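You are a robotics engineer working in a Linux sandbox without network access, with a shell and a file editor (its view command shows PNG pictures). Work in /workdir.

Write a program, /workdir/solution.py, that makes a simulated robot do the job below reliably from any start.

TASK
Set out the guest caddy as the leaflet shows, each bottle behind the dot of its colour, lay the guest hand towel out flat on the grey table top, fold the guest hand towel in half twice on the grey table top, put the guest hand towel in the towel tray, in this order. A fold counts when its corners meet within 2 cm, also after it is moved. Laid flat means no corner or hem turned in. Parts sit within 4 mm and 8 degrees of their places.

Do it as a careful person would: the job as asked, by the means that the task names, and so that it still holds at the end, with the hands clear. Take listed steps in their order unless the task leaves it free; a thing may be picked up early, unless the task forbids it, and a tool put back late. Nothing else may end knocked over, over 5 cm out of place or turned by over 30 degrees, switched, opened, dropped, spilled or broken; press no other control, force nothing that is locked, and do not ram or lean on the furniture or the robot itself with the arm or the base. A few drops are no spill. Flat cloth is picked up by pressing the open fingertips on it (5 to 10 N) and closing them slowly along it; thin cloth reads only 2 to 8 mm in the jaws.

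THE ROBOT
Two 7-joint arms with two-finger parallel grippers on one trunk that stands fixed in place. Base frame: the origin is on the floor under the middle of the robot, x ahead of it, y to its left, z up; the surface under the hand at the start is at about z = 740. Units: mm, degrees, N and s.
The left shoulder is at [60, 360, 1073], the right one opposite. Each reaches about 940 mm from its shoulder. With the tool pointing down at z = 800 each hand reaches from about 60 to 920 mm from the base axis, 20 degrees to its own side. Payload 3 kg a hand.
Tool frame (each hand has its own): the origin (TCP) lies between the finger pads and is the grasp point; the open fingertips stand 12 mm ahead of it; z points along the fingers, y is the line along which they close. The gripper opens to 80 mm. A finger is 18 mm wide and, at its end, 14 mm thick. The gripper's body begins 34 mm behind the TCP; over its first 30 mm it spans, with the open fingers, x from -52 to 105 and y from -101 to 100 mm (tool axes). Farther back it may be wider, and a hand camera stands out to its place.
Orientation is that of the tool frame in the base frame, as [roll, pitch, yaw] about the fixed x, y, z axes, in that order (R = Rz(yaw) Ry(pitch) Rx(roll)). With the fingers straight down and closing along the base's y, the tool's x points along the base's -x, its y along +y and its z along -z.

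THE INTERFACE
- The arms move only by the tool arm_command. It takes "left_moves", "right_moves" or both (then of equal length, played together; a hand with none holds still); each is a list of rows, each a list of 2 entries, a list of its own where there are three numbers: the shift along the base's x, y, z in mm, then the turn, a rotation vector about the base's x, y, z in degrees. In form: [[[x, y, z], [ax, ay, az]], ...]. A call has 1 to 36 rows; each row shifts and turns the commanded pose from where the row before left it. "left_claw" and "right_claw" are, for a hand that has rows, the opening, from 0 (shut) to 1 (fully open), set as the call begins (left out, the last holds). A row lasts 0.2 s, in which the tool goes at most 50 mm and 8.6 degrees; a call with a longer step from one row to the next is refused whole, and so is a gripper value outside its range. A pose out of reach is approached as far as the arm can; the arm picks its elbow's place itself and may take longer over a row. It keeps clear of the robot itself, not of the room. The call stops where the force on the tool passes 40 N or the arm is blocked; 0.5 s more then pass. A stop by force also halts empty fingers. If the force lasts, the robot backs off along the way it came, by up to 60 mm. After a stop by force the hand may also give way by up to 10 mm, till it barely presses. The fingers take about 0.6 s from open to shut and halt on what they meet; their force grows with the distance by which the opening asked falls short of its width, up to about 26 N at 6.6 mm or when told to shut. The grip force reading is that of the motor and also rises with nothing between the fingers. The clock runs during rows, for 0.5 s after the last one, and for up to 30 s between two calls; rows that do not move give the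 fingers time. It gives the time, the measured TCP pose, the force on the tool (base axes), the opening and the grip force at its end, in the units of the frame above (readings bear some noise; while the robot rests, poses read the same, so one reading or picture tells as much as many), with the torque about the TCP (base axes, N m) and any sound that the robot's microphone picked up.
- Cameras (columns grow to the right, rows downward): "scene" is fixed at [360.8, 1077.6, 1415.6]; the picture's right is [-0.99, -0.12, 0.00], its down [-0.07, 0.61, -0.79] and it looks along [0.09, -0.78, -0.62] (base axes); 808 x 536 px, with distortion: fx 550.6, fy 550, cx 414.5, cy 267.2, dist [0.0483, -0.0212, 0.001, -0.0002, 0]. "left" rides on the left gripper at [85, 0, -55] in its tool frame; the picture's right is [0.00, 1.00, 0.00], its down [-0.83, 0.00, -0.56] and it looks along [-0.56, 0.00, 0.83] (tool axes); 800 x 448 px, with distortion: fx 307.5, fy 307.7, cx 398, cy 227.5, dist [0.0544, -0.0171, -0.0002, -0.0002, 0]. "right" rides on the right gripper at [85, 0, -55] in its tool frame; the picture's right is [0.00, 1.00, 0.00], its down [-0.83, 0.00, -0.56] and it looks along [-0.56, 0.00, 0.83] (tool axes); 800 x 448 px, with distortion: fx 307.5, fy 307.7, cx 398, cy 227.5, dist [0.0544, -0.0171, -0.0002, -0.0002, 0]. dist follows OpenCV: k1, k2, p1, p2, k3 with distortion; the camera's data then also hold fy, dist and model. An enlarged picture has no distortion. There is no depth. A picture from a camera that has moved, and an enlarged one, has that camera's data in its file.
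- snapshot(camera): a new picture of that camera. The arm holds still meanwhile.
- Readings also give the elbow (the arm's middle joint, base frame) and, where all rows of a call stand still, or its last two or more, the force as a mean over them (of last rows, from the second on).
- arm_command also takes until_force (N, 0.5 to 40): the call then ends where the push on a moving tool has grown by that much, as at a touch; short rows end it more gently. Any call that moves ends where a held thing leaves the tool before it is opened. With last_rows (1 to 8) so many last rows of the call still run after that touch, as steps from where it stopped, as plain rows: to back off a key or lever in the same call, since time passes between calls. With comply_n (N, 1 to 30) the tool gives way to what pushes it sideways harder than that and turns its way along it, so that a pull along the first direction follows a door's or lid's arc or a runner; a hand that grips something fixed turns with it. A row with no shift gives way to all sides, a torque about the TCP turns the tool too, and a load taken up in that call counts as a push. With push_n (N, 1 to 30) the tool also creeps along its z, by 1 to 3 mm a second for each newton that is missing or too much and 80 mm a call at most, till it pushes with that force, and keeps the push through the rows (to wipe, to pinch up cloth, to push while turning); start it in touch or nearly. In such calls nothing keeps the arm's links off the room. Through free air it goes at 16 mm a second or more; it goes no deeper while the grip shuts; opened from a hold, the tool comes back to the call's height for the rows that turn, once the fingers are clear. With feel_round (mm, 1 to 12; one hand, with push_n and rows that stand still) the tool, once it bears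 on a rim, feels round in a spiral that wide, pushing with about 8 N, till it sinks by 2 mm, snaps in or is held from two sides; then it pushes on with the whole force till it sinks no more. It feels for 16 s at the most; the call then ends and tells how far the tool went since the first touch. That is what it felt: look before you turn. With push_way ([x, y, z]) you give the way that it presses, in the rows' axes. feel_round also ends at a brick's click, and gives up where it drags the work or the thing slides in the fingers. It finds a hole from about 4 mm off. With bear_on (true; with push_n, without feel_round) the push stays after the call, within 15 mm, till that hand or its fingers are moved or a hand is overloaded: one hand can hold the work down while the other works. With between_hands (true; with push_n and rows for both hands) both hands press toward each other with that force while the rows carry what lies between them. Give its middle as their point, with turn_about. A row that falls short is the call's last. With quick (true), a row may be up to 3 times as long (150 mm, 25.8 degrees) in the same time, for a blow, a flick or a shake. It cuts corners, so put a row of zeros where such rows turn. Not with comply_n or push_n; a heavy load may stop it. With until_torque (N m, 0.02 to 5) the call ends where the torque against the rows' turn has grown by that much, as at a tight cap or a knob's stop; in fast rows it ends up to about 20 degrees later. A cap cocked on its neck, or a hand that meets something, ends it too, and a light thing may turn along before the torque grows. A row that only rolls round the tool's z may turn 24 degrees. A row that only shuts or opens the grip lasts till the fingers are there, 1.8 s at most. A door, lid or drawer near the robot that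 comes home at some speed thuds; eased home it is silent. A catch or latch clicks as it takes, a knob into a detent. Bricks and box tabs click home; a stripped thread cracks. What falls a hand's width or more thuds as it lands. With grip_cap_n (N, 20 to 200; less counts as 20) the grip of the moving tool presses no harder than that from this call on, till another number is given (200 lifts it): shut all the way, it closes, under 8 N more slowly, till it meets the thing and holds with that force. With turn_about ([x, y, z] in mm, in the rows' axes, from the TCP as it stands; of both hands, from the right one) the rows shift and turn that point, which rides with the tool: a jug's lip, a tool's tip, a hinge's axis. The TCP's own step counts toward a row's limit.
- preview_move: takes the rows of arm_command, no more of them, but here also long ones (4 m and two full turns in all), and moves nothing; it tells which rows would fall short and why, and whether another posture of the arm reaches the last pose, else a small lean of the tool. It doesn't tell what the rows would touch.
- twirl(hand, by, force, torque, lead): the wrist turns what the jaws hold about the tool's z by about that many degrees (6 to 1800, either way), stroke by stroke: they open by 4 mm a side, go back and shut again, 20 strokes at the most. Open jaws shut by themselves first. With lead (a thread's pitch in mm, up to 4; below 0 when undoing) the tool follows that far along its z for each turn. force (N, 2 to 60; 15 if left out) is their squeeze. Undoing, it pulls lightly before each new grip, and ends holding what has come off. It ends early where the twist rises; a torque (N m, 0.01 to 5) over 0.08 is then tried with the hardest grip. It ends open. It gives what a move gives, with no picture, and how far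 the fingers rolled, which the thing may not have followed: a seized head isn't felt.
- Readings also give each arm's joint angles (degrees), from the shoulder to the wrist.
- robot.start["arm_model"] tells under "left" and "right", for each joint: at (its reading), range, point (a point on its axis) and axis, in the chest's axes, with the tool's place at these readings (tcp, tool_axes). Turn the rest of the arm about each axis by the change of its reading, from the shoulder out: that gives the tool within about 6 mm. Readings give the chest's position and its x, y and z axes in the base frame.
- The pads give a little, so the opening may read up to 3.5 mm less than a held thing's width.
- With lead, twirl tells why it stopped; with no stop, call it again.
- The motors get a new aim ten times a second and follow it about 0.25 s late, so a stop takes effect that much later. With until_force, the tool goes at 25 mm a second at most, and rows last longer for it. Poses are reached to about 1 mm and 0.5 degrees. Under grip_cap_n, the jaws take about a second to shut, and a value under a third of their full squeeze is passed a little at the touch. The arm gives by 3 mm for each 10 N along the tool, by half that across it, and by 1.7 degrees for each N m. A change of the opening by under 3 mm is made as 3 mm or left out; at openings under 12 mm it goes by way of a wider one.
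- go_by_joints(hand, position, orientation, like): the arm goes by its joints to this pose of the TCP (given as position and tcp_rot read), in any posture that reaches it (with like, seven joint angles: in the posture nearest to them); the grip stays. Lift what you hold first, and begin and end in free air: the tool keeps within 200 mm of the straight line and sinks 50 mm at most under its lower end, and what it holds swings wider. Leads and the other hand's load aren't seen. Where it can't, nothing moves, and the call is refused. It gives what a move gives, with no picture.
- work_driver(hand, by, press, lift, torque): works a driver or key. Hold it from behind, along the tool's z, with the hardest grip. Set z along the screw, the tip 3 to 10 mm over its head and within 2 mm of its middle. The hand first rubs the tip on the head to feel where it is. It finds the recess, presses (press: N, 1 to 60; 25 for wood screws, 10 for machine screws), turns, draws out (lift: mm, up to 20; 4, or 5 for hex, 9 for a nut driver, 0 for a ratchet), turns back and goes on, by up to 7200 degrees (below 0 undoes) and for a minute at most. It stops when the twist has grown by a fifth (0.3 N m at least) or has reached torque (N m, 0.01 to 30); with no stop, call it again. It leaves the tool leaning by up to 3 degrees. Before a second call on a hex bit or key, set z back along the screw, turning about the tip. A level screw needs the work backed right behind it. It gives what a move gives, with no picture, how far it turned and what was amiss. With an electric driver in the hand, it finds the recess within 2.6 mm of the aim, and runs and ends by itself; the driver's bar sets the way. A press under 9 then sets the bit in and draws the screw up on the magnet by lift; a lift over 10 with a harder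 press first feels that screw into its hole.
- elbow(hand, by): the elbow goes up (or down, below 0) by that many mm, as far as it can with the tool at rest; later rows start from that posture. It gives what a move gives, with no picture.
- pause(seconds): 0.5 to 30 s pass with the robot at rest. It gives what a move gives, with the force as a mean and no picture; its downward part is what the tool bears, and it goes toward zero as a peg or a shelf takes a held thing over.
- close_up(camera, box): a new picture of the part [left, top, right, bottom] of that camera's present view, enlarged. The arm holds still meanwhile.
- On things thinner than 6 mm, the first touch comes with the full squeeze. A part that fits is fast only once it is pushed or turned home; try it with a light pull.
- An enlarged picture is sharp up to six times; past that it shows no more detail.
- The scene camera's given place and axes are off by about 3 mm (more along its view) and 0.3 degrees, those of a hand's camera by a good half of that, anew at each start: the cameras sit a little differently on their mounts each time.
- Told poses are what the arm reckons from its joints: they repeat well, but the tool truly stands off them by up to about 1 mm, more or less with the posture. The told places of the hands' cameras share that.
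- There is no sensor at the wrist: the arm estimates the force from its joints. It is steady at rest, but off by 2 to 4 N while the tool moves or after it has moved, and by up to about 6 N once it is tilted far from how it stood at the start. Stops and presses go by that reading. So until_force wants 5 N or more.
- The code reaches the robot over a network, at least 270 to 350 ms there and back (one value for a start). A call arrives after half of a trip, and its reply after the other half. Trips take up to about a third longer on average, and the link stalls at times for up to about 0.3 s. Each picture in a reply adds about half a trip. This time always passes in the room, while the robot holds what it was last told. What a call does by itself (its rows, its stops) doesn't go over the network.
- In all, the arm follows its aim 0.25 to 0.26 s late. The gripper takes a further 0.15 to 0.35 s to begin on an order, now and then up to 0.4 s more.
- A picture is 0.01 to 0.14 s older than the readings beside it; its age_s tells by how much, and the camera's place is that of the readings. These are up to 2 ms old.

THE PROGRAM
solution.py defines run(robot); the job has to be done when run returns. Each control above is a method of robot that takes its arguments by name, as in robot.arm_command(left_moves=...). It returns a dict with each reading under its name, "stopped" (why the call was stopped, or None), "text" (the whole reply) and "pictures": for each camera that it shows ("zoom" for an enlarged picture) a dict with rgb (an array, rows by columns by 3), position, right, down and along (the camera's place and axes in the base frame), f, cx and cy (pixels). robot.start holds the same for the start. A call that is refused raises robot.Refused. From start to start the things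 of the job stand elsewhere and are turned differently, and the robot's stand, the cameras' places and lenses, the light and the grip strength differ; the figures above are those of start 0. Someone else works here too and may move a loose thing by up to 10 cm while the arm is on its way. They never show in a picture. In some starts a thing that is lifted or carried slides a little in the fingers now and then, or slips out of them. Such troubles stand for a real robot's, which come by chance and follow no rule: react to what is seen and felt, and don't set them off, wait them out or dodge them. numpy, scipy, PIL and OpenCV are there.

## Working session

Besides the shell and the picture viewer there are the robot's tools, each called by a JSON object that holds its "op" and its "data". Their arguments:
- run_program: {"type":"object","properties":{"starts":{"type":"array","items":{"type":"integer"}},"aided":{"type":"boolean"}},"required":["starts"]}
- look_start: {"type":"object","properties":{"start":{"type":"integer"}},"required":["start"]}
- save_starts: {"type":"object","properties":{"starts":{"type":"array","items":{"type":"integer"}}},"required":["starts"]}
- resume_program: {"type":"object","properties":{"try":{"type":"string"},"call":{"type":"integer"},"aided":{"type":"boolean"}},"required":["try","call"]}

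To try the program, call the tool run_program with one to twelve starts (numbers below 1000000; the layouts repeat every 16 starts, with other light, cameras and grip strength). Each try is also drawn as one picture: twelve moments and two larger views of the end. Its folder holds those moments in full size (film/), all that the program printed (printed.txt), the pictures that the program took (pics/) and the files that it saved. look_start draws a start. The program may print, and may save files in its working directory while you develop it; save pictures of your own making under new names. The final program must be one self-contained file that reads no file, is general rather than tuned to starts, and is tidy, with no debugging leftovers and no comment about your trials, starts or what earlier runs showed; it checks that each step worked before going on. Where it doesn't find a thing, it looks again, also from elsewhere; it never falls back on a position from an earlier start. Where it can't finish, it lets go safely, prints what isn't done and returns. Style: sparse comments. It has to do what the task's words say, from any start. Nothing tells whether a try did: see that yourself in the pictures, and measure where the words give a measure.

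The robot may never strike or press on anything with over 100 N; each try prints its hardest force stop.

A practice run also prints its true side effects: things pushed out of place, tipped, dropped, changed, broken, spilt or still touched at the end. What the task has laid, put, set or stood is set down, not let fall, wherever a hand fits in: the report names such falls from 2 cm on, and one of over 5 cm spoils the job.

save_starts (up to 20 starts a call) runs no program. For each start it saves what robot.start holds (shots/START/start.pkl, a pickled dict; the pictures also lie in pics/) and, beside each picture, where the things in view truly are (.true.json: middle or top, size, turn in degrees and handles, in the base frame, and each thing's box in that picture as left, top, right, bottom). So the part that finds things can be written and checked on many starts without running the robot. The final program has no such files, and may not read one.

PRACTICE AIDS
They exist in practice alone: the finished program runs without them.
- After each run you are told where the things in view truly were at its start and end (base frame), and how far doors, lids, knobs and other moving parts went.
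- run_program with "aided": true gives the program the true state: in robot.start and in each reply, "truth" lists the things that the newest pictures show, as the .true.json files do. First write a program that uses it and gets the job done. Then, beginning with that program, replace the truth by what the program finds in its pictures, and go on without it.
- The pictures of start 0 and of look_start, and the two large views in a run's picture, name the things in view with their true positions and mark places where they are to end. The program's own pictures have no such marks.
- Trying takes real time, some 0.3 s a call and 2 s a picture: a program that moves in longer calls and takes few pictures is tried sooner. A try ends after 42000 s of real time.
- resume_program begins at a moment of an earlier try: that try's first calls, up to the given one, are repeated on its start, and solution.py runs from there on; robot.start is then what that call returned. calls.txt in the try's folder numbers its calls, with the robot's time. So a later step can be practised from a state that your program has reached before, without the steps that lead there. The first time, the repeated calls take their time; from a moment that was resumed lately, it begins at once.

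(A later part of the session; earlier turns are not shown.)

View /workdir/dev/a.png

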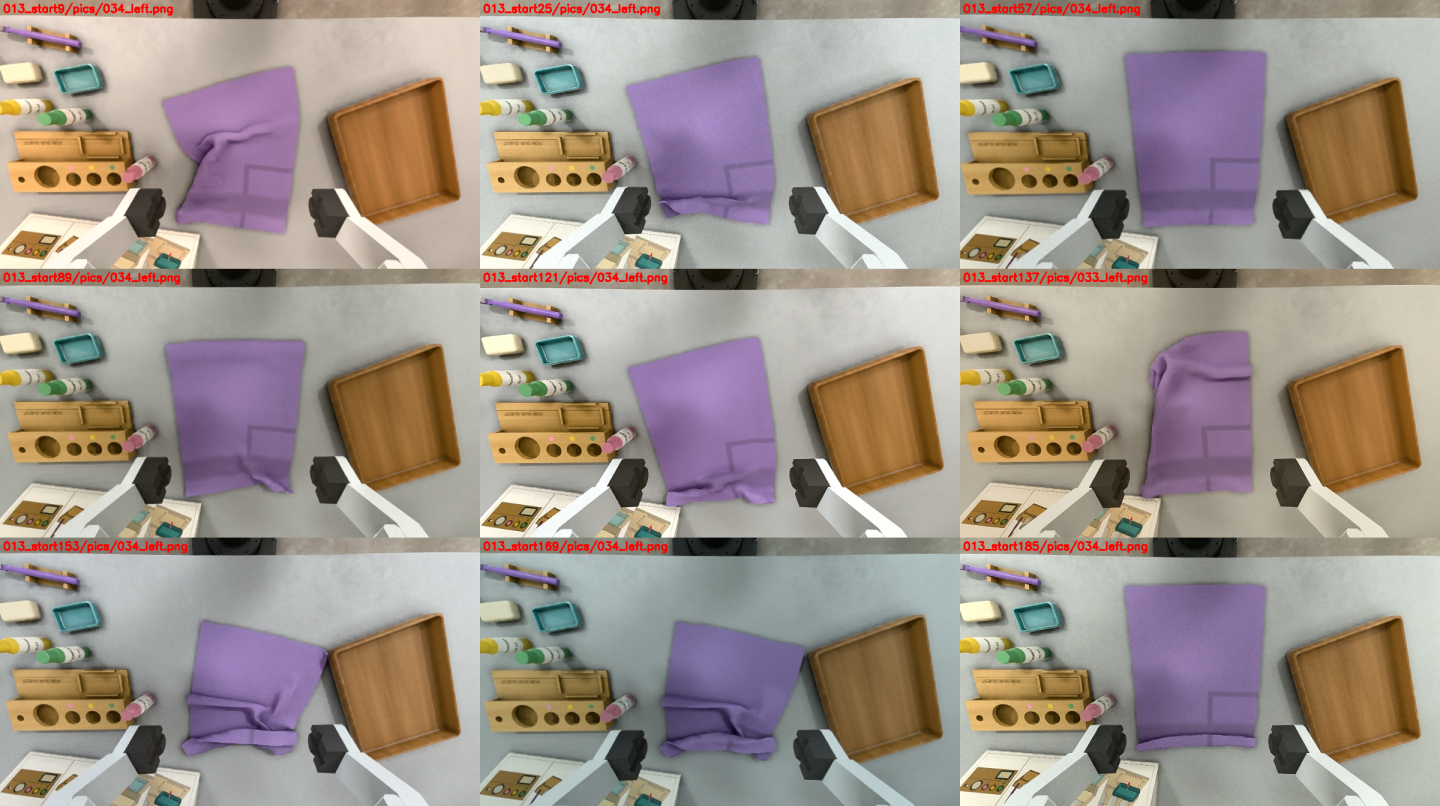

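```bash
cd /workdir; ls; ls dev; cat dev/lib2.py
```

```text
dev
pics
runs
shots
solution.py
start0
a.png
b.png
cam.py
e1.py
e2.py
e3.py
e4.py
e5.py
e6.py
e7.py
e8.py
e9.py
layouts.py
lib0.py
lib1.py
lib2.py
mont.py
sig.py
tw.py
import math, time, pickle, random
import numpy as np
import cv2
from scipy.spatial.transform import Rotation as Rot
A=lambda *v: np.array(v[0] if len(v)==1 else v,float)
CAMP=A(85,0,-55)
Z=[[0,0,0],[0,0,0]]
FLIP=np.diag([-1.,1,-1])
BOTH=('left','right')
def tilt(l): return Rot.from_rotvec([l[1],-l[0],0],degrees=True).as_matrix()
def frame(p): return tilt(p[4:6])@Rot.from_euler('z',p[3],degrees=True).as_matrix()@FLIP
def wrap(a,mid=0,span=360): return (a-mid+span/2)%span-span/2+mid
def unit(v): return v/max(np.linalg.norm(v),1e-9)
def heading(v): return math.degrees(math.atan2(v[1],v[0]))
def dirv(a): return A(math.cos(math.radians(a)),math.sin(math.radians(a)))
def P(xy,z,yaw=0,lean=(0,0)): return A(xy[0],xy[1],z,yaw,*lean)
def up(p,dz): return p+A(0,0,dz,0,0,0)
def shift(p,v): return p+np.r_[v,np.zeros(6-len(v))]
def tipat(xy,z,yaw=0,lean=(0,0)):
    p=P(xy,z,yaw,lean); p[:3]-=12*frame(p)[:,2]; return p
def campose(xy,z,yaw=0,pitch=34):
    p=P(xy,z,yaw,-pitch*dirv(yaw)); p[:3]-=frame(p)@CAMP; return p
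SH={'left':A(60,360,1073),'right':A(60,-360,1073)}
def stretch(h,p):
    z=frame(p)[:,2]; d=SH[h]-(p[:3]-207*z); a=d@z
    return math.hypot(a,math.sqrt(d@d-a*a)-88)
def goodyaw(h,xy,yaw,span=360):
    az=heading(A(xy[:2])-SH[h][:2]); return wrap(yaw,az+(45 if h=='right' else -45),span)
def reach(h,xy,z,yaw,way=None,lean=(0,0),lo=235,hi=680):
    if way is None: way=unit(A(xy[:2])-SH[h][:2])
    for a in sorted(range(-45,75,3),key=abs):
        p=tipat(xy,z,yaw,A(lean)+a*way)
        if lo<stretch(h,p)<hi: return p
    print('UNREACHABLE',h,xy,z); return tipat(xy,z,yaw,lean)
STD={'stopped','text','t','truth','pictures','chest position','chest axes'}
class Bot:
    def __init__(s,robot):
        s.r=robot; s.last=robot.start; s.yaw={'left':0,'right':0}; s.truth=robot.start.get('truth'); s.t0=time.time()
    def pose(s,h):
        R=Rot.from_euler('xyz',s.last[h+'_tcp_rot'],degrees=True).as_matrix(); z=R[:,2]
        l=unit(z[:2])*math.degrees(math.atan2(math.hypot(*z[:2]),-z[2])); M=tilt(l).T@R@FLIP
        return np.r_[s.last[h+'_position'],wrap(heading(M[:,0]),s.yaw[h]),l]
    def cmd(s,**k):
        s.last=l=s.r.arm_command(**k)
        if l['stopped']: print('  STOP',l['t'],l['stopped'][:150])
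        for a in l:
            if a not in STD and not a.startswith(('left_','right_')) and 'joints allow' not in a and 'stop' not in a: print('  NOTE',l['t'],a,l[a])
        return l
    def rows(s,ways,step=45,turn=8,n=1):
        cur={h:s.pose(h) for h in ways}; out={h:[] for h in ways}; yaws={h:[] for h in ways}
        for i in range(len(next(iter(ways.values())))):
            m=n
            for h in ways:
                d=ways[h][i]-cur[h]; m=max(m,math.ceil(np.linalg.norm(d[:3])/step),math.ceil((abs(d[3])+math.hypot(*d[4:]))/turn))
            for h in ways:
                q=np.linspace(cur[h],ways[h][i],m+1)
                for a,b in zip(q,q[1:]):
                    out[h].append([(b-a)[:3].tolist(),Rot.from_matrix(frame(b)@frame(a).T).as_rotvec(degrees=True).tolist()]); yaws[h].append(b[3])
                cur[h]=ways[h][i]
        return out,yaws
    def go(s,ways,step=45,turn=8,claw=None,n=1,**k):
        ways={h:(w if isinstance(w,list) else [w]) for h,w in ways.items()}
        rows,yaws=s.rows(ways,step,turn,n); N=len(next(iter(rows.values())))
        for i in range(0,N,36):
            a={h+'_moves':r[i:i+36] for h,r in rows.items()}
            if claw is not None: a.update({h+'_claw':claw/80 for h in ways})
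            s.cmd(**a,**k)
            for h in ways: s.yaw[h]=yaws[h][i:i+36][-1]
            if s.last['stopped']: break
        err=max(np.linalg.norm(s.pose(h)[:3]-w[-1][:3]) for h,w in ways.items())
        if err>8 and not k: print('  SHORT',s.last['t'],round(err),{h:(s.pose(h).round(),w[-1].round(),s.last[h+'_joint angles']) for h,w in ways.items()})
        return err<8
    def move(s,h,*w,**k): return s.go({h:list(w)},**k)
    def preview(s,ways):
        ways={h:(w if isinstance(w,list) else [w]) for h,w in ways.items()}
        rows,_=s.rows(ways,step=400,turn=45)
        return s.r.preview_move(**{h+'_moves':r for h,r in rows.items()})['text']
    def still(s,hs,n=1,gap=None,**k):
        if isinstance(hs,str): hs=[hs]
        a={}
        for h in hs:
            a[h+'_moves']=[Z]*n
            if gap is not None: a[h+'_claw']=gap/80
        return s.cmd(**a,**k)
    def snap(s,c):
        r=s.r.snapshot(camera=c); s.truth=r.get('truth'); return r['pictures'][c]
    def zoom(s,c,box):
        r=s.r.close_up(camera=c,box=[int(v) for v in box]); s.truth=r.get('truth'); return r['pictures']['zoom']
    def thing(s,name,src=None):
        for t in (src or s.truth or []):
            if t['name']==name and 'centre' in t: return t
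    def show(s,h,tag=''):
        l=s.last; print(tag,h,l['t'],s.pose(h).round(1).tolist(),'F',l[h+'_contact_force'],'gap',l[h+'_finger_gap'],l[h+'_grip_force'])
    def tw(s,tag):
        t=s.thing('guest hand towel'); print(tag,round(time.time()-s.t0),s.last['t'],t and (np.int32(t['own_corners']).tolist(),t['lies_open'],t['top_z'])); return t
def layout(robot):
    t=[t for t in robot.start['truth'] if t['name']=='guest hand towel'][0]['centre']
    return int(np.argmin([np.hypot(t[0]-x,t[1]-y) for x,y in [(465,258),(665,56),(534,-11),(467,102),(595,-6),(586,-165),(559,25),(560,168),(535,144),(541,-4),(576,-14),(600,-21),(524,149),(417,142),(445,213),(552,33)]]))
def print(*a):
    with open('log.txt','a') as f: f.write(' '.join(map(str,a))+'\n')
np.set_printoptions(suppress=True,precision=1,linewidth=200)
```

```bash
cd /workdir; cat dev/tw.py; cat dev/e8.py; cat dev/cam.py; cat dev/layouts.py; cat dev/mont.py
```

```text
SG={'left':1,'right':-1}
def path(*ps): return {h:[p[h] for p in ps] for h in ps[0]}
def press(b,ps,gaps,force=10,rows=6):
    hs=list(ps)
    b.cmd(**{h+'_moves':[Z] for h in hs},**{h+'_claw':gaps[h]/80 for h in hs}) if len(set(gaps.values()))>1 else None
    b.go({h:[up(p,45),up(p,10),p] for h,p in ps.items()},claw=None if len(set(gaps.values()))>1 else gaps[hs[0]])
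    b.still(hs,4,push_n=force); z=[(float(b.pose(h)[2].round(1)),b.last[h+'_contact_force']) for h in hs]
    b.still(hs,rows,gap=0,push_n=force,grip_cap_n=20)
    g=[b.last[h+'_finger_gap'] for h in hs]
    print('  PRESS',b.last['t'],z,[(float(b.pose(h)[2].round(1)),b.last[h+'_contact_force']) for h in hs],'->',g,[b.last[h+'_grip_force'] for h in hs])
    return min(g)>1
def pinch(b,pts,gap=80,inset=18,force=10,z0=747):
    ps={h:reach(h,A(c[:2])+dirv(bis)*inset,z0,goodyaw(h,c,bis),dirv(bis)) for h,(c,bis) in pts.items()}
    return press(b,ps,{h:gap for h in ps},force),ps
def bisect(C,i): return heading(unit(C[i-1]-C[i])+unit(C[(i+1)%4]-C[i]))
class Tow:
    def __init__(s,robot):
        s.L=layout(robot); random.seed(); s.b=Bot(robot); s.tab=[t for t in robot.start['truth'] if t['name']=='grey table top'][0]['top']
        s.yc={9:20,6:15,11:-25,1:60,0:250,7:125,10:40,15:60,14:190,12:170}[s.L]; s.x0=max(s.tab[0]-340+45,370)
        s.look=campose((s.x0+100,s.yc),1170,0,22)
    def view(s,tag):
        b=s.b; b.go({'left':[up(b.pose('left'),50),s.look],'right':[up(b.pose('right'),50),P((450,s.yc-330),1000,45)]},claw=80); s.pic=b.snap('left'); return b.tw(tag)
    def drag(s):
        b,x0,yc=s.b,s.x0,s.yc
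        t=b.tw('start'); m=A(t['centre'][:2]); C=A(t['own_corners'])[:,:2]
        b.go({'left':P((420,560),1050),'right':P((500,yc-100),950)})
        ok,p=pinch(b,{'right':(C[3],heading(m-C[3]))},40,20,6,751); p=p['right']
        q=P((x0+40,yc-150),762,45)
        b.move('right',up(p,60),(p+q)/2+A(60,0,130,0,0,0),up(q,60)+A(30,40,0,0,0,0),q,step=30)
        b.still('right',2,gap=50); b.move('right',up(q,80),step=30)
        return s.view('dragged')
    def hem(s,cs,u,d=30,roll=0,side=14,z=748,apart=0):
        b=s.b; g=d+16; (h1,c1),(h2,c2)=cs.items(); v=unit(c1-c2); ps={}
        for h,c,k in((h1,c1,1),(h2,c2,-1)):
            xy=c-v*k*side+u*(d-g/2); ps[h]=reach(h,xy,z,goodyaw(h,xy,heading(-v*k)),v,u*roll-v*k*apart)
        b.go({h:up(p,100) for h,p in ps.items()})
        return press(b,ps,{h:g for h in ps},6),ps
    def lay(s,t):
        b,x0,yc=s.b,s.x0,s.yc
        C=A(t['own_corners'])[:,:2]; v=unit(C[2]-C[3]); u=A(v[1],-v[0])
        ok,ps=s.hem({'left':C[2],'right':C[3]},u)
        if not ok:
            b.still(BOTH,2,gap=50); return s.view('nopinch')
        def pair(x,z,w): return {h:reach(h,(x,yc+SG[h]*w),z,-SG[h]*90,A(1,0)) for h in BOTH}
        b.go({h:up(b.pose(h),60) for h in SH},step=30)
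        xs=x0+445; w=132
        b.go(path(pair(x0+150,1020,122),pair(xs-150,1170,w),pair(xs,1170,w)),step=35); b.still(BOTH,4)
        b.go(path(pair(xs-45,1135,w),pair(xs-115,1085,w),pair(x0+180,925,w),pair(x0+45,785,w),pair(x0+12,750,w)),step=25)
        b.still(BOTH,3,gap=50)
        b.go({h:up(b.pose(h),100) for h in SH},step=25)
        return s.view('laid')
    def fold1(s,t,xf):
        b=s.b; C=A(t['own_corners'])[:,:2]; v=unit(C[2]-C[3]); u=A(v[1],-v[0])
        ok,ps=s.hem({'left':C[2],'right':C[3]},u)
        if not ok: return
        w=np.linalg.norm((ps['left']-ps['right'])[:2])/2-1
        def at(s_,z): return {h:reach(h,far+u*s_+v*w*SG[h],z,heading(u)-SG[h]*90,u) for h in BOTH}
        far=(C[0]+C[1])/2; back=np.clip(far[0]-xf,0,170)
        b.go(path(at(-385,790),at(-385,760+back+15)),step=25)
        far=far-u*back
        b.go(path(at(-215,915)),step=25); b.snap('left'); b.snap('right'); t=b.tw('apex'); C=A(t['own_corners'])[:,:2]
        print('far pred',far); far=(C[0]+C[1])/2; v=unit(C[1]-C[0]); u=A(v[1],-v[0]); print('far',far,heading(u))
        b.go(path(at(-150,880),at(-60,800),at(-14,758)),step=25)
        b.still(BOTH,3,gap=50)
        b.go({h:up(b.pose(h),100) for h in SH},step=25)
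        s.look=campose(far-u*150,1060,0,27)
        t=s.view('fold1'); C=A(t['own_corners'])[:,:2]
        print('ERR1','left',A((C[2]-C[1])@u,(C[2]-C[1])@v),'right',A((C[3]-C[0])@u,-(C[3]-C[0])@v))
        return t
    def cloud(s,z):
        pic=s.pic; rgb=pic['rgb'].astype(float)+5; m=np.median(rgb[:250].reshape(-1,3)[np.ptp(rgb[:250].reshape(-1,3),axis=1)<30],axis=0); rgb/=m
        M=((rgb[...,2]/rgb[...,1]>1.22)&(rgb[...,0]/rgb[...,1]>1.08)).astype(np.uint8); M=cv2.morphologyEx(M,cv2.MORPH_OPEN,np.ones((3,3)))
        c=max(cv2.findContours(M,cv2.RETR_EXTERNAL,cv2.CHAIN_APPROX_NONE)[0],key=cv2.contourArea).astype(float)
        n=cv2.undistortPoints(c,A([[pic['f'],0,pic['cx']],[0,pic['fy'],pic['cy']],[0,0,1]]),A(pic['dist'])).reshape(-1,2)
        r=n[:,:1]*A(pic['right'])+n[:,1:]*A(pic['down'])+A(pic['along']); return (A(pic['position'])+r*((z-pic['position'][2])/r[:,2:]))[:,:2]
def survey(robot):
    b=Bot(robot); b.go({'left':P((480,300),1000,-60),'right':P((480,-300),1000,60)})
    for hf,hn in(BOTH,BOTH[::-1]):
      for ap in(0,12,22):
        print('far',hf,'apart',ap)
        for xn in(330,390,450,510):
            out=[]
            for yc in(-165,-80,0,80,160,220):
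                def at(y,z): return {hf:tipat((xn+172,y),z,-180*SG[hf],(-ap,0)),hn:tipat((xn,y),z,0,(ap,0))}
                p0=at(yc,900); p0[hf][1]+=200*SG[hf]; p0[hn][1]+=100*SG[hn]
                tx=b.preview(path(p0,at(yc,900),at(yc-140,748),at(yc,880),at(yc+140,748)))
                out.append('ok' if 'every row' in tx else ('meet' if 'meet' in tx else 'str' if 'stretched' in tx else 'oth')+'/'.join(__import__('re').findall(r'short by (\d+)',tx)))
                with open('prev.txt','a') as f: f.write(f'{hf} {ap} {xn} {yc} {tx}\n')
            print(xn,out)
def run(robot):
    if layout(robot)==13: return survey(robot)
    T=Tow(robot); b=T.b; tray=b.thing('towel tray'); t=T.drag()
    for k in range(3):
        t=T.lay(t); C=A(t['own_corners'])[:,:2]
        if t['lies_open']>.93 and min(np.linalg.norm(C[0]-C[2]),np.linalg.norm(C[1]-C[3]))>480: break
        if not 240<np.linalg.norm(C[2]-C[3])<310: return
    t=T.fold1(t,T.x0+230)
    if not t: return
    C=A(t['own_corners'])[:,:2]
    if max(np.linalg.norm(C[2]-C[1]),np.linalg.norm(C[3]-C[0]))>25: return
    W=T.cloud(748); v=unit(C[1]-C[0]); u=A(v[1],-v[0]); Q={}
    for a in(1,-1):
        for c in(1,-1): Q[a,c]=W[np.argmax(W@(a*u+c*v))]
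    print('quad',Q)
    hf,hn=BOTH if T.yc<100 else BOTH[::-1]; sg=1; dv=-sg*v
    d=random.choice([28,38]); roll=random.choice([5,13]); print('FOLD2',d,roll)
    b.go({hf:P(Q[1,sg]+(60,150*SG[hf]),950,-120*SG[hf]),hn:P(Q[-1,sg]+(0,100*SG[hn]),950,0)})
    ok,ps=T.hem({hf:Q[1,sg],hn:Q[-1,sg]},dv,d,roll,15,754,15)
    def at(s,z,f):
        return {h:tipat(Q[k,-sg]+dv*s-u*k*15,z,ps[h][3],-u*k*15+dv*roll*(1-f)) for h,k in((hf,1),(hn,-1))}
    b.go(path(at(-270,800,.2),at(-165,870,.6)),step=25); b.snap(hf); b.snap(hn); b.tw('apex2'); b.show(hf); b.show(hn)
    b.go(path(at(-110,850,.8),at(-50,805,1),at(-12,772,1)),step=25); b.snap(hf); b.snap(hn); b.tw('down2')
    b.still(BOTH,3,gap=50)
    b.go({h:up(b.pose(h),100) for h in SH},step=25)
    b.go({h:shift(b.pose(h),(0,120*SG[h],50)) for h in SH})
    t=T.view('fold2'); C=A(t['own_corners'])[:,:2]; print('ERR2',(C-C.mean(0)).round().tolist())
    W=T.cloud(752); sp=(W@v).max(); mu=(np.percentile(W@u,97)+np.percentile(W@u,3))/2; print('size',np.ptp(W@u),np.ptp(W@v))
    d=random.choice([36,52]); roll=random.choice([10,20]); g=d+22; h='left'; print('TRAY',d,roll)
    p=tipat(u*mu+v*(sp-d+g/2),764,heading(u),-v*roll); b.move(h,up(p,100)); press(b,{h:p},{h:g},6,8)
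    ya=wrap(tray['yaw'],0,180); ya=wrap(ya+90,0,180); tv=dirv(ya+90); c=A(tray['centre'][:2])
    b.move(h,shift(p,np.r_[-v*30,80]),shift(p,np.r_[-v*100,200]),step=25); b.snap(h); b.snap('scene'); b.tw('hang'); b.show(h)
    def at(s,z,r=0): return reach(h,c+tv*s,z,ya,dirv(ya),-tv*r)
    b.move(h,at(-85,960),step=30); b.still(h,3)
    b.move(h,at(-80,900),at(-40,865),at(40,795,roll/2),at(62,768,roll/2),step=20); b.snap(h); b.tw('in')
    b.still(h,3,gap=45); b.move(h,up(b.pose(h),100),step=25)
    b.move(h,campose(c-(60,0),1060,0,25),claw=80); b.snap(h); t=b.tw('end'); C=A(t['own_corners'])[:,:2]; print('ERR3',(C-C.mean(0)).round().tolist())
import json,cv2,numpy as np
A=np.array
def load(f):
    p=json.load(open(f[:-4]+'.json')); p={k:(A(v) if isinstance(v,list) else v) for k,v in p.items()}
    p['rgb']=cv2.imread(f)[:,:,::-1].copy(); return p
def K(p): return A([[p['f'],0,p['cx']],[0,p.get('fy',p['f']),p['cy']],[0,0,1]]),p.get('dist',np.zeros(5))
def ray(p,uv):
    k,d=K(p); n=cv2.undistortPoints(A(uv,float).reshape(-1,1,2),k,d).reshape(-1,2)
    return n[:,:1]*p['right']+n[:,1:]*p['down']+p['along']
def onz(p,uv,z):
    r=ray(p,uv); return p['position']+r*((z-p['position'][2])/r[:,2:])
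def tri(ps,uvs):
    M=np.zeros((3,3));b=np.zeros(3)
    for p,uv in zip(ps,uvs):
        r=ray(p,uv)[0]; r/=np.linalg.norm(r); Q=np.eye(3)-np.outer(r,r); M+=Q; b+=Q@p['position']
    return np.linalg.solve(M,b)
import json,glob,numpy as np,cv2,pickle
def things(s):
    T={}
    for f in glob.glob(f'/workdir/shots/{s}/pics/*.true.json'):
        for t in json.load(open(f))['things']:
            if t['name']=='towel tray' and 'top' in t: continue
            T[t['name']]=t
    tb=T['grey table top']['top']
    T.setdefault('guest caddy',dict(centre=[tb[0]-46,tb[1]-360,757],size=[250,134,34],yaw=-90))
    return T
def rect(c,sz,yaw):
    a=np.radians(yaw); u=np.array([np.cos(a),np.sin(a)]); v=np.array([-u[1],u[0]])
    return np.array([np.array(c[:2])+u*sz[0]/2*i+v*sz[1]/2*j for i,j in((1,1),(1,-1),(-1,-1),(-1,1))])
if __name__=='__main__':
    ims=[]
    for s in range(16):
        T=things(s); im=np.full((380,500,3),255,np.uint8)
        P=lambda p:np.int32(np.c_[250-np.array(p).reshape(-1,2)[:,1]/3.2,370-np.array(p).reshape(-1,2)[:,0]/3.2])
        for n,t in T.items():
            if 'towel' in n and 'hand' in n:
                cv2.polylines(im,[P(np.array(t['corners'])[:,:2])],True,(200,0,200))
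                for k,c in enumerate(t['own_corners']): cv2.putText(im,str(k),tuple(map(int,P(c[:2])[0]+[-3,4])),0,0.4,(200,0,200))
                continue
            c=t.get('centre',t.get('top')); sz=t['size']; yaw=t['yaw']
            if n=='guest toothbrush': sz=[12,168]
            cv2.polylines(im,[P(rect(c,sz,yaw))],True,(0,0,0))
        for y in(360,-360):
            c=tuple(map(int,P([60,y])[0])); cv2.circle(im,c,3,(255,0,0),-1); cv2.circle(im,c,int(320/3.2),(255,150,150)); cv2.circle(im,c,int(820/3.2),(255,150,150))
        cv2.putText(im,str(s),(5,20),0,0.7,(0,0,255),2); im[0]=im[:,0]=0; ims.append(im)
    cv2.imwrite('/workdir/dev/a.png',np.vstack([np.hstack(ims[i:i+4]) for i in range(0,16,4)]))
import sys,cv2,numpy as np
out=sys.argv[1]; cols=int(sys.argv[2]); sc=float(sys.argv[3]); fs=sys.argv[4:]
ims=[cv2.imread(f) for f in fs]
h=max(i.shape[0] for i in ims); w=max(i.shape[1] for i in ims)
rows=(len(ims)+cols-1)//cols
M=np.zeros((rows*h,cols*w,3),np.uint8)
for k,i in enumerate(ims):
    i=i.copy(); cv2.putText(i,'/'.join(fs[k].split('/')[-3:])[-36:],(5,20),0,0.6,(0,0,255),2)
    M[k//cols*h:k//cols*h+i.shape[0],k%cols*w:k%cols*w+i.shape[1]]=i
cv2.imwrite(out,cv2.resize(M,None,fx=sc,fy=sc,interpolation=cv2.INTER_AREA))
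```

```bash
cd /workdir; python dev/layouts.py; ls shots/0 shots/0/pics; cat shots/0/pics/*scene*.true.json | head -150
```

```text
shots/0:
pics
start.pkl

shots/0/pics:
000_left.json
000_left.png
000_left.true.json
000_right.json
000_right.png
000_right.true.json
000_scene.json
000_scene.png
000_scene.true.json
{"time_s": 0.0, "things": [{"name": "guest shampoo bottle", "centre": [392.0, -57.0, 786.0], "size": [30.0, 30.0, 92.0], "yaw": -105.0, "tilt": 0, "foot_top_z": [740.0, 832.0], "box": [453, 160, 467, 201]}, {"name": "guest conditioner bottle", "centre": [401.0, -124.0, 786.0], "size": [30.0, 30.0, 92.0], "yaw": -81.0, "tilt": 0, "foot_top_z": [740.0, 832.0], "box": [452, 147, 466, 185]}, {"name": "guest lotion bottle", "centre": [530.0, 4.0, 786.0], "size": [30.0, 30.0, 92.0], "yaw": 49.0, "tilt": 0, "foot_top_z": [740.0, 832.0], "box": [391, 170, 405, 210]}, {"name": "guest beaker", "centre": [419.0, -332.0, 783.0], "size": [52.0, 52.0, 85.0], "yaw": 76.0, "tilt": 0, "foot_top_z": [740.0, 825.0], "box": [446, 112, 467, 150]}, {"name": "guest soap dish", "centre": [416.0, -207.0, 748.0], "size": [84.0, 50.0, 16.0], "yaw": -90.0, "tilt": 0, "foot_top_z": [740.0, 756.0], "box": [443, 154, 454, 174]}, {"name": "guest soap", "centre": [389.0, 15.0, 751.0], "size": [66.0, 36.0, 22.0], "yaw": -128.0, "tilt": 0, "foot_top_z": [740.0, 762.0], "box": [445, 198, 474, 221]}, {"name": "guest toothbrush", "centre": [327.0, -206.0, 761.0], "size": [18.0, 12.0, 168.0], "yaw": -6.0, "tilt": 90, "foot_top_z": [751.0, 771.0], "box": [483, 145, 494, 180]}, {"name": "guest hand towel", "centre": [465.0, 258.0, 761.0], "corners": [[436.0, 146.0, 758.0], [581.0, 245.0, 743.0], [485.0, 374.0, 745.0], [307.0, 329.0, 744.0]], "top_z": 809.0, "own_corners": [[486.0, 194.0, 743.0], [562.0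, 260.0, 743.0], [552.0, 345.0, 743.0], [307.0, 329.0, 744.0]], "lies_open": 0.29, "box": [355, 236, 496, 319]}, {"name": "grey table top", "top": [638.0, 200.0, 740.0], "size": [1400.0, 680.0], "yaw": -90.0}, {"name": "towel tray", "top": [495.0, 592.0, 746.0], "size": [206.0, 276.0], "yaw": -86.0}, {"name": "toothbrush rest", "centre": [331.0, -182.0, 749.0], "size": [80.0, 32.0, 18.0], "yaw": -96.0, "tilt": 0, "foot_top_z": [740.0, 758.0], "box": [479, 159, 495, 181]}, {"name": "guest caddy", "centre": [592.0, -160.0, 757.0], "size": [250.0, 134.0, 34.0], "yaw": -90.0, "tilt": 0, "foot_top_z": [740.0, 774.0], "box": [346, 137, 413, 198]}, {"name": "towel tray", "centre": [495.0, 592.0, 757.0], "size": [220.0, 290.0, 35.0], "yaw": -86.0, "tilt": 0, "foot_top_z": [740.0, 775.0], "box": [244, 346, 468, 494]}]}
```

View /workdir/dev/a.png

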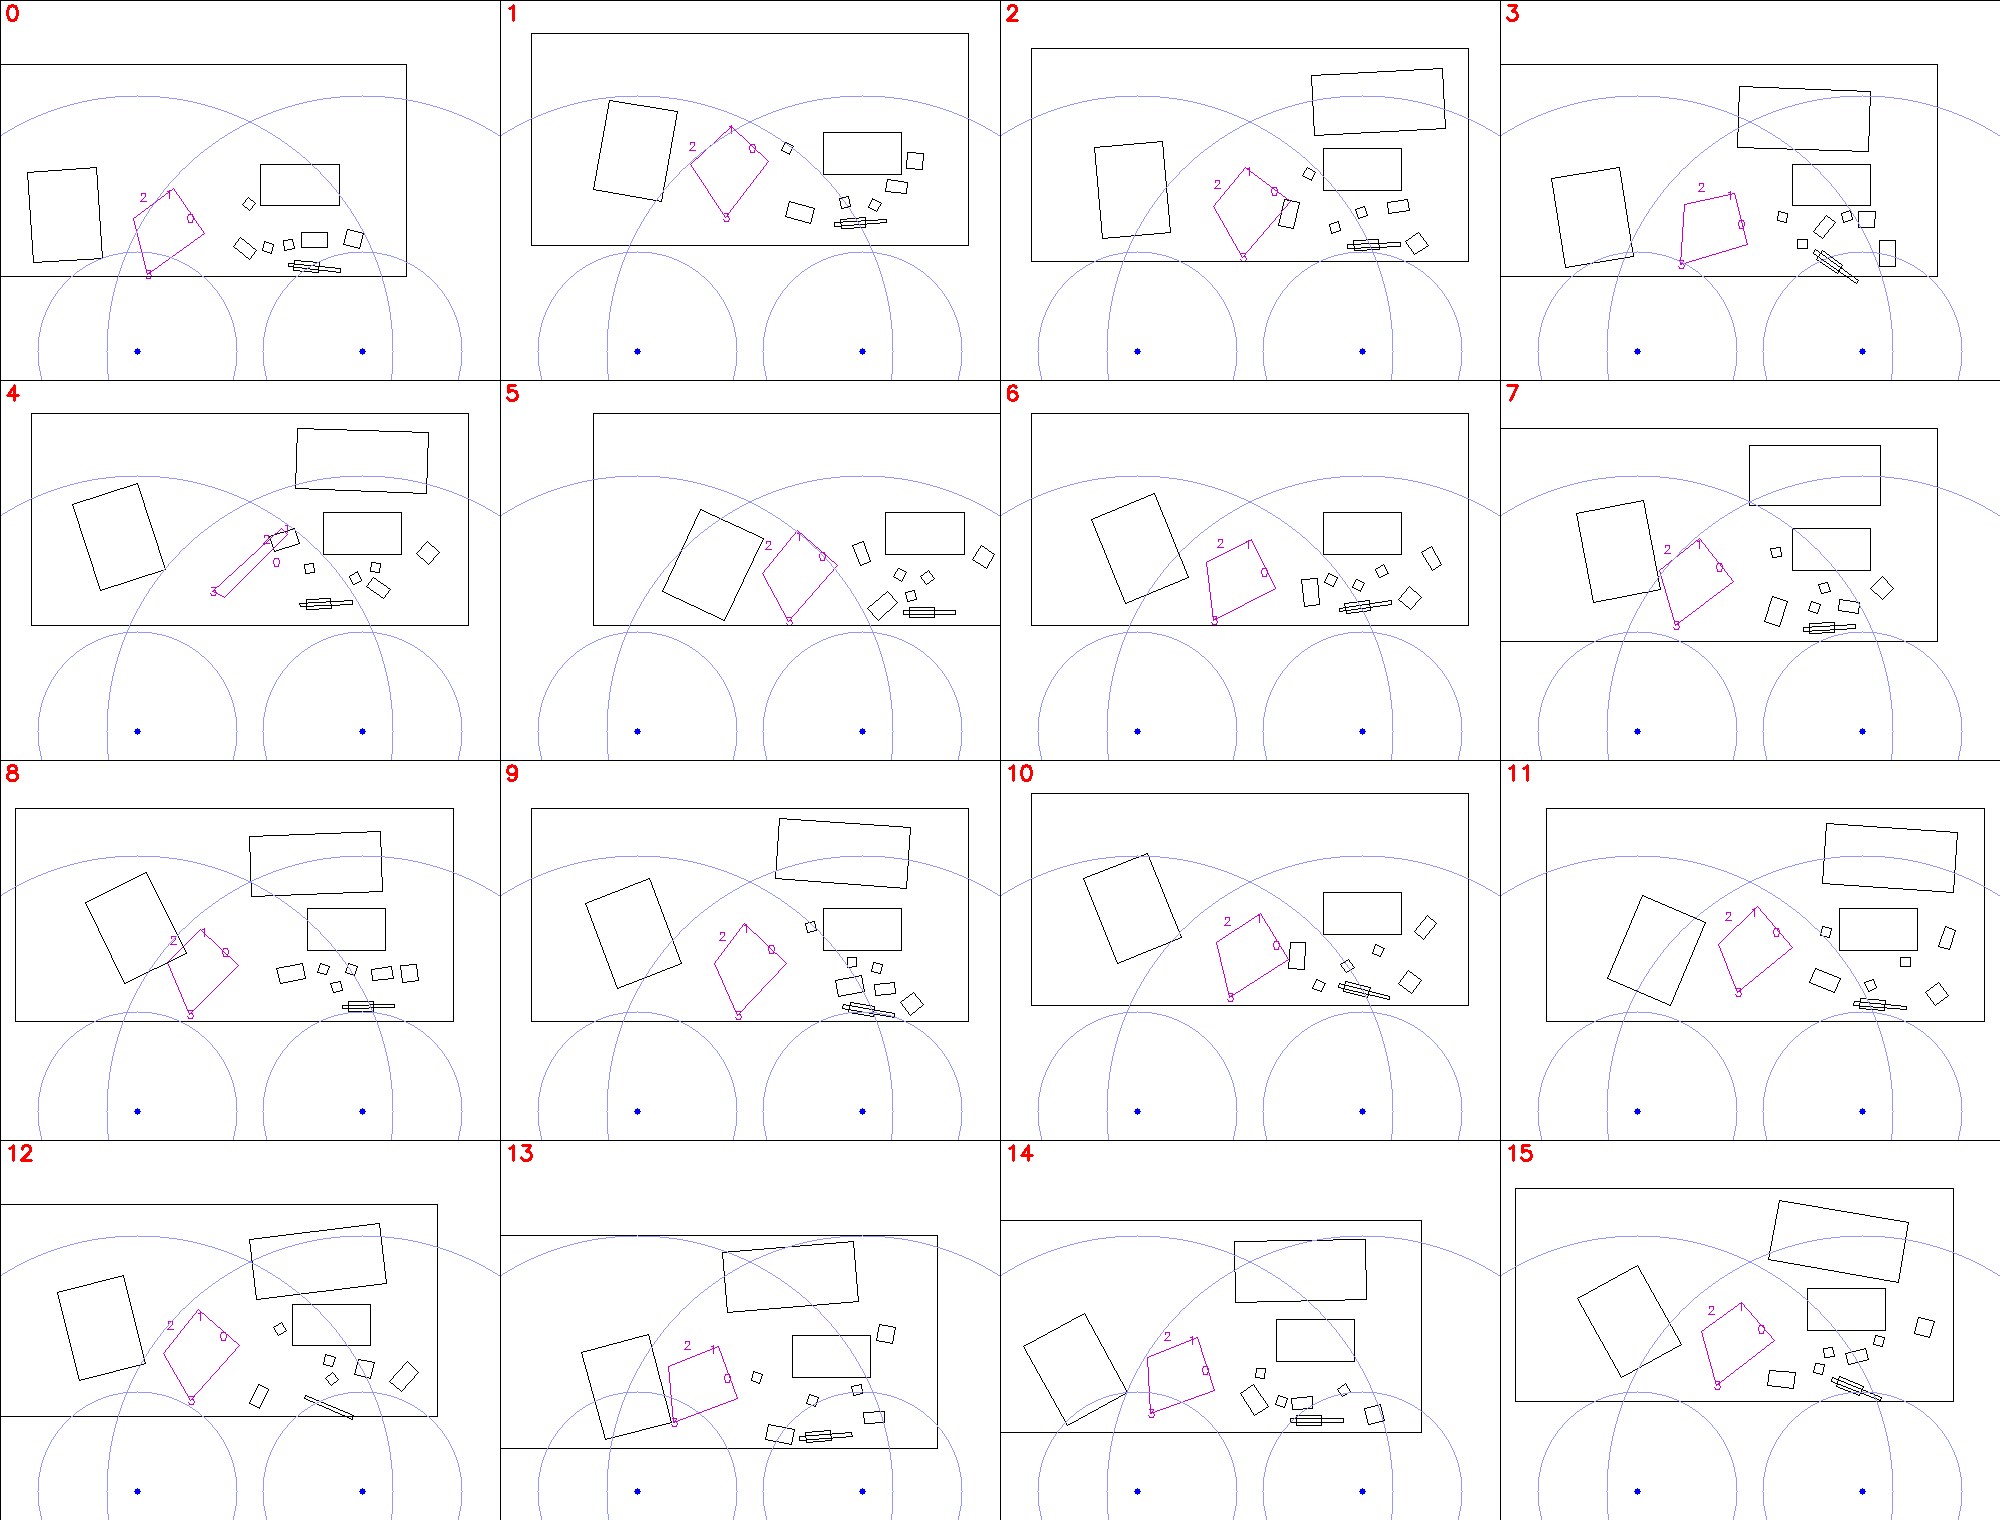

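View /workdir/start0/pics/000_scene.png

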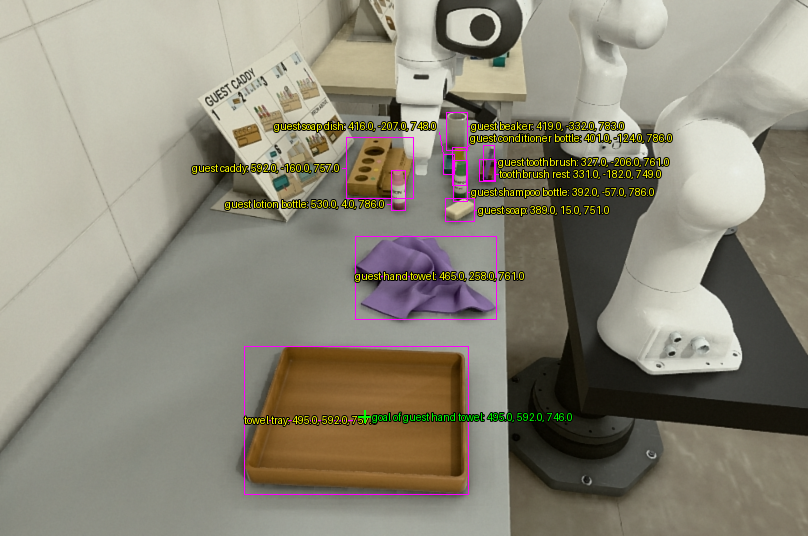

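```bash
cd /workdir; ls runs; ls runs/001* runs/001*/pics | head -80
```

```text
002_start7
003_start7
004_start7
005_start0
005_start3
006_start1
006_start10
006_start11
006_start13
006_start14
006_start3
006_start6
006_start7
006_start9
007_start11
007_start22
007_start25
007_start27
007_start38
007_start43
007_start54
007_start59
007_start6
007_start9
010_start10
010_start11
010_start22
010_start23
010_start25
010_start27
010_start38
010_start41
010_start54
010_start6
010_start7
010_start9
011_start0
011_start11
011_start16
011_start25
011_start27
011_start32
011_start41
011_start43
011_start57
011_start59
011_start75
011_start9
012_start1
012_start11
012_start13
012_start22
012_start25
012_start27
012_start38
012_start41
012_start43
012_start57
012_start6
012_start9
013_start105
013_start121
013_start137
013_start153
013_start169
013_start185
013_start25
013_start41
013_start57
013_start73
013_start89
013_start9ls: cannot access 'runs/001*': No such file or directory
ls: cannot access 'runs/001*/pics': No such file or directory
```

```bash
cd /workdir; ls pics; ls runs/002_start7/pics runs/003_start7/pics; python dev/mont.py dev/a.png 3 0.6 $(ls runs/002_start7/pics/*.png | head -15)
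```

```text
runs/002_start7/pics:
000_left.json
000_left.png
000_right.json
000_right.png
000_scene.json
000_scene.png
001_zoom.json
001_zoom.png
002_zoom.json
002_zoom.png
003_zoom.json
003_zoom.png
005_right.json
005_right.png

runs/003_start7/pics:
000_left.json
000_left.png
000_right.json
000_right.png
000_scene.json
000_scene.png
003_zoom.json
003_zoom.png
004_zoom.json
004_zoom.png
006_zoom.json
006_zoom.png
007_zoom.json
007_zoom.png
009_right.json
009_right.png
010_zoom.json
010_zoom.png
013_right.json
013_right.png
015_zoom.json
015_zoom.png
018_right.json
018_right.png
019_zoom.json
019_zoom.png
023_left.json
023_left.png
```

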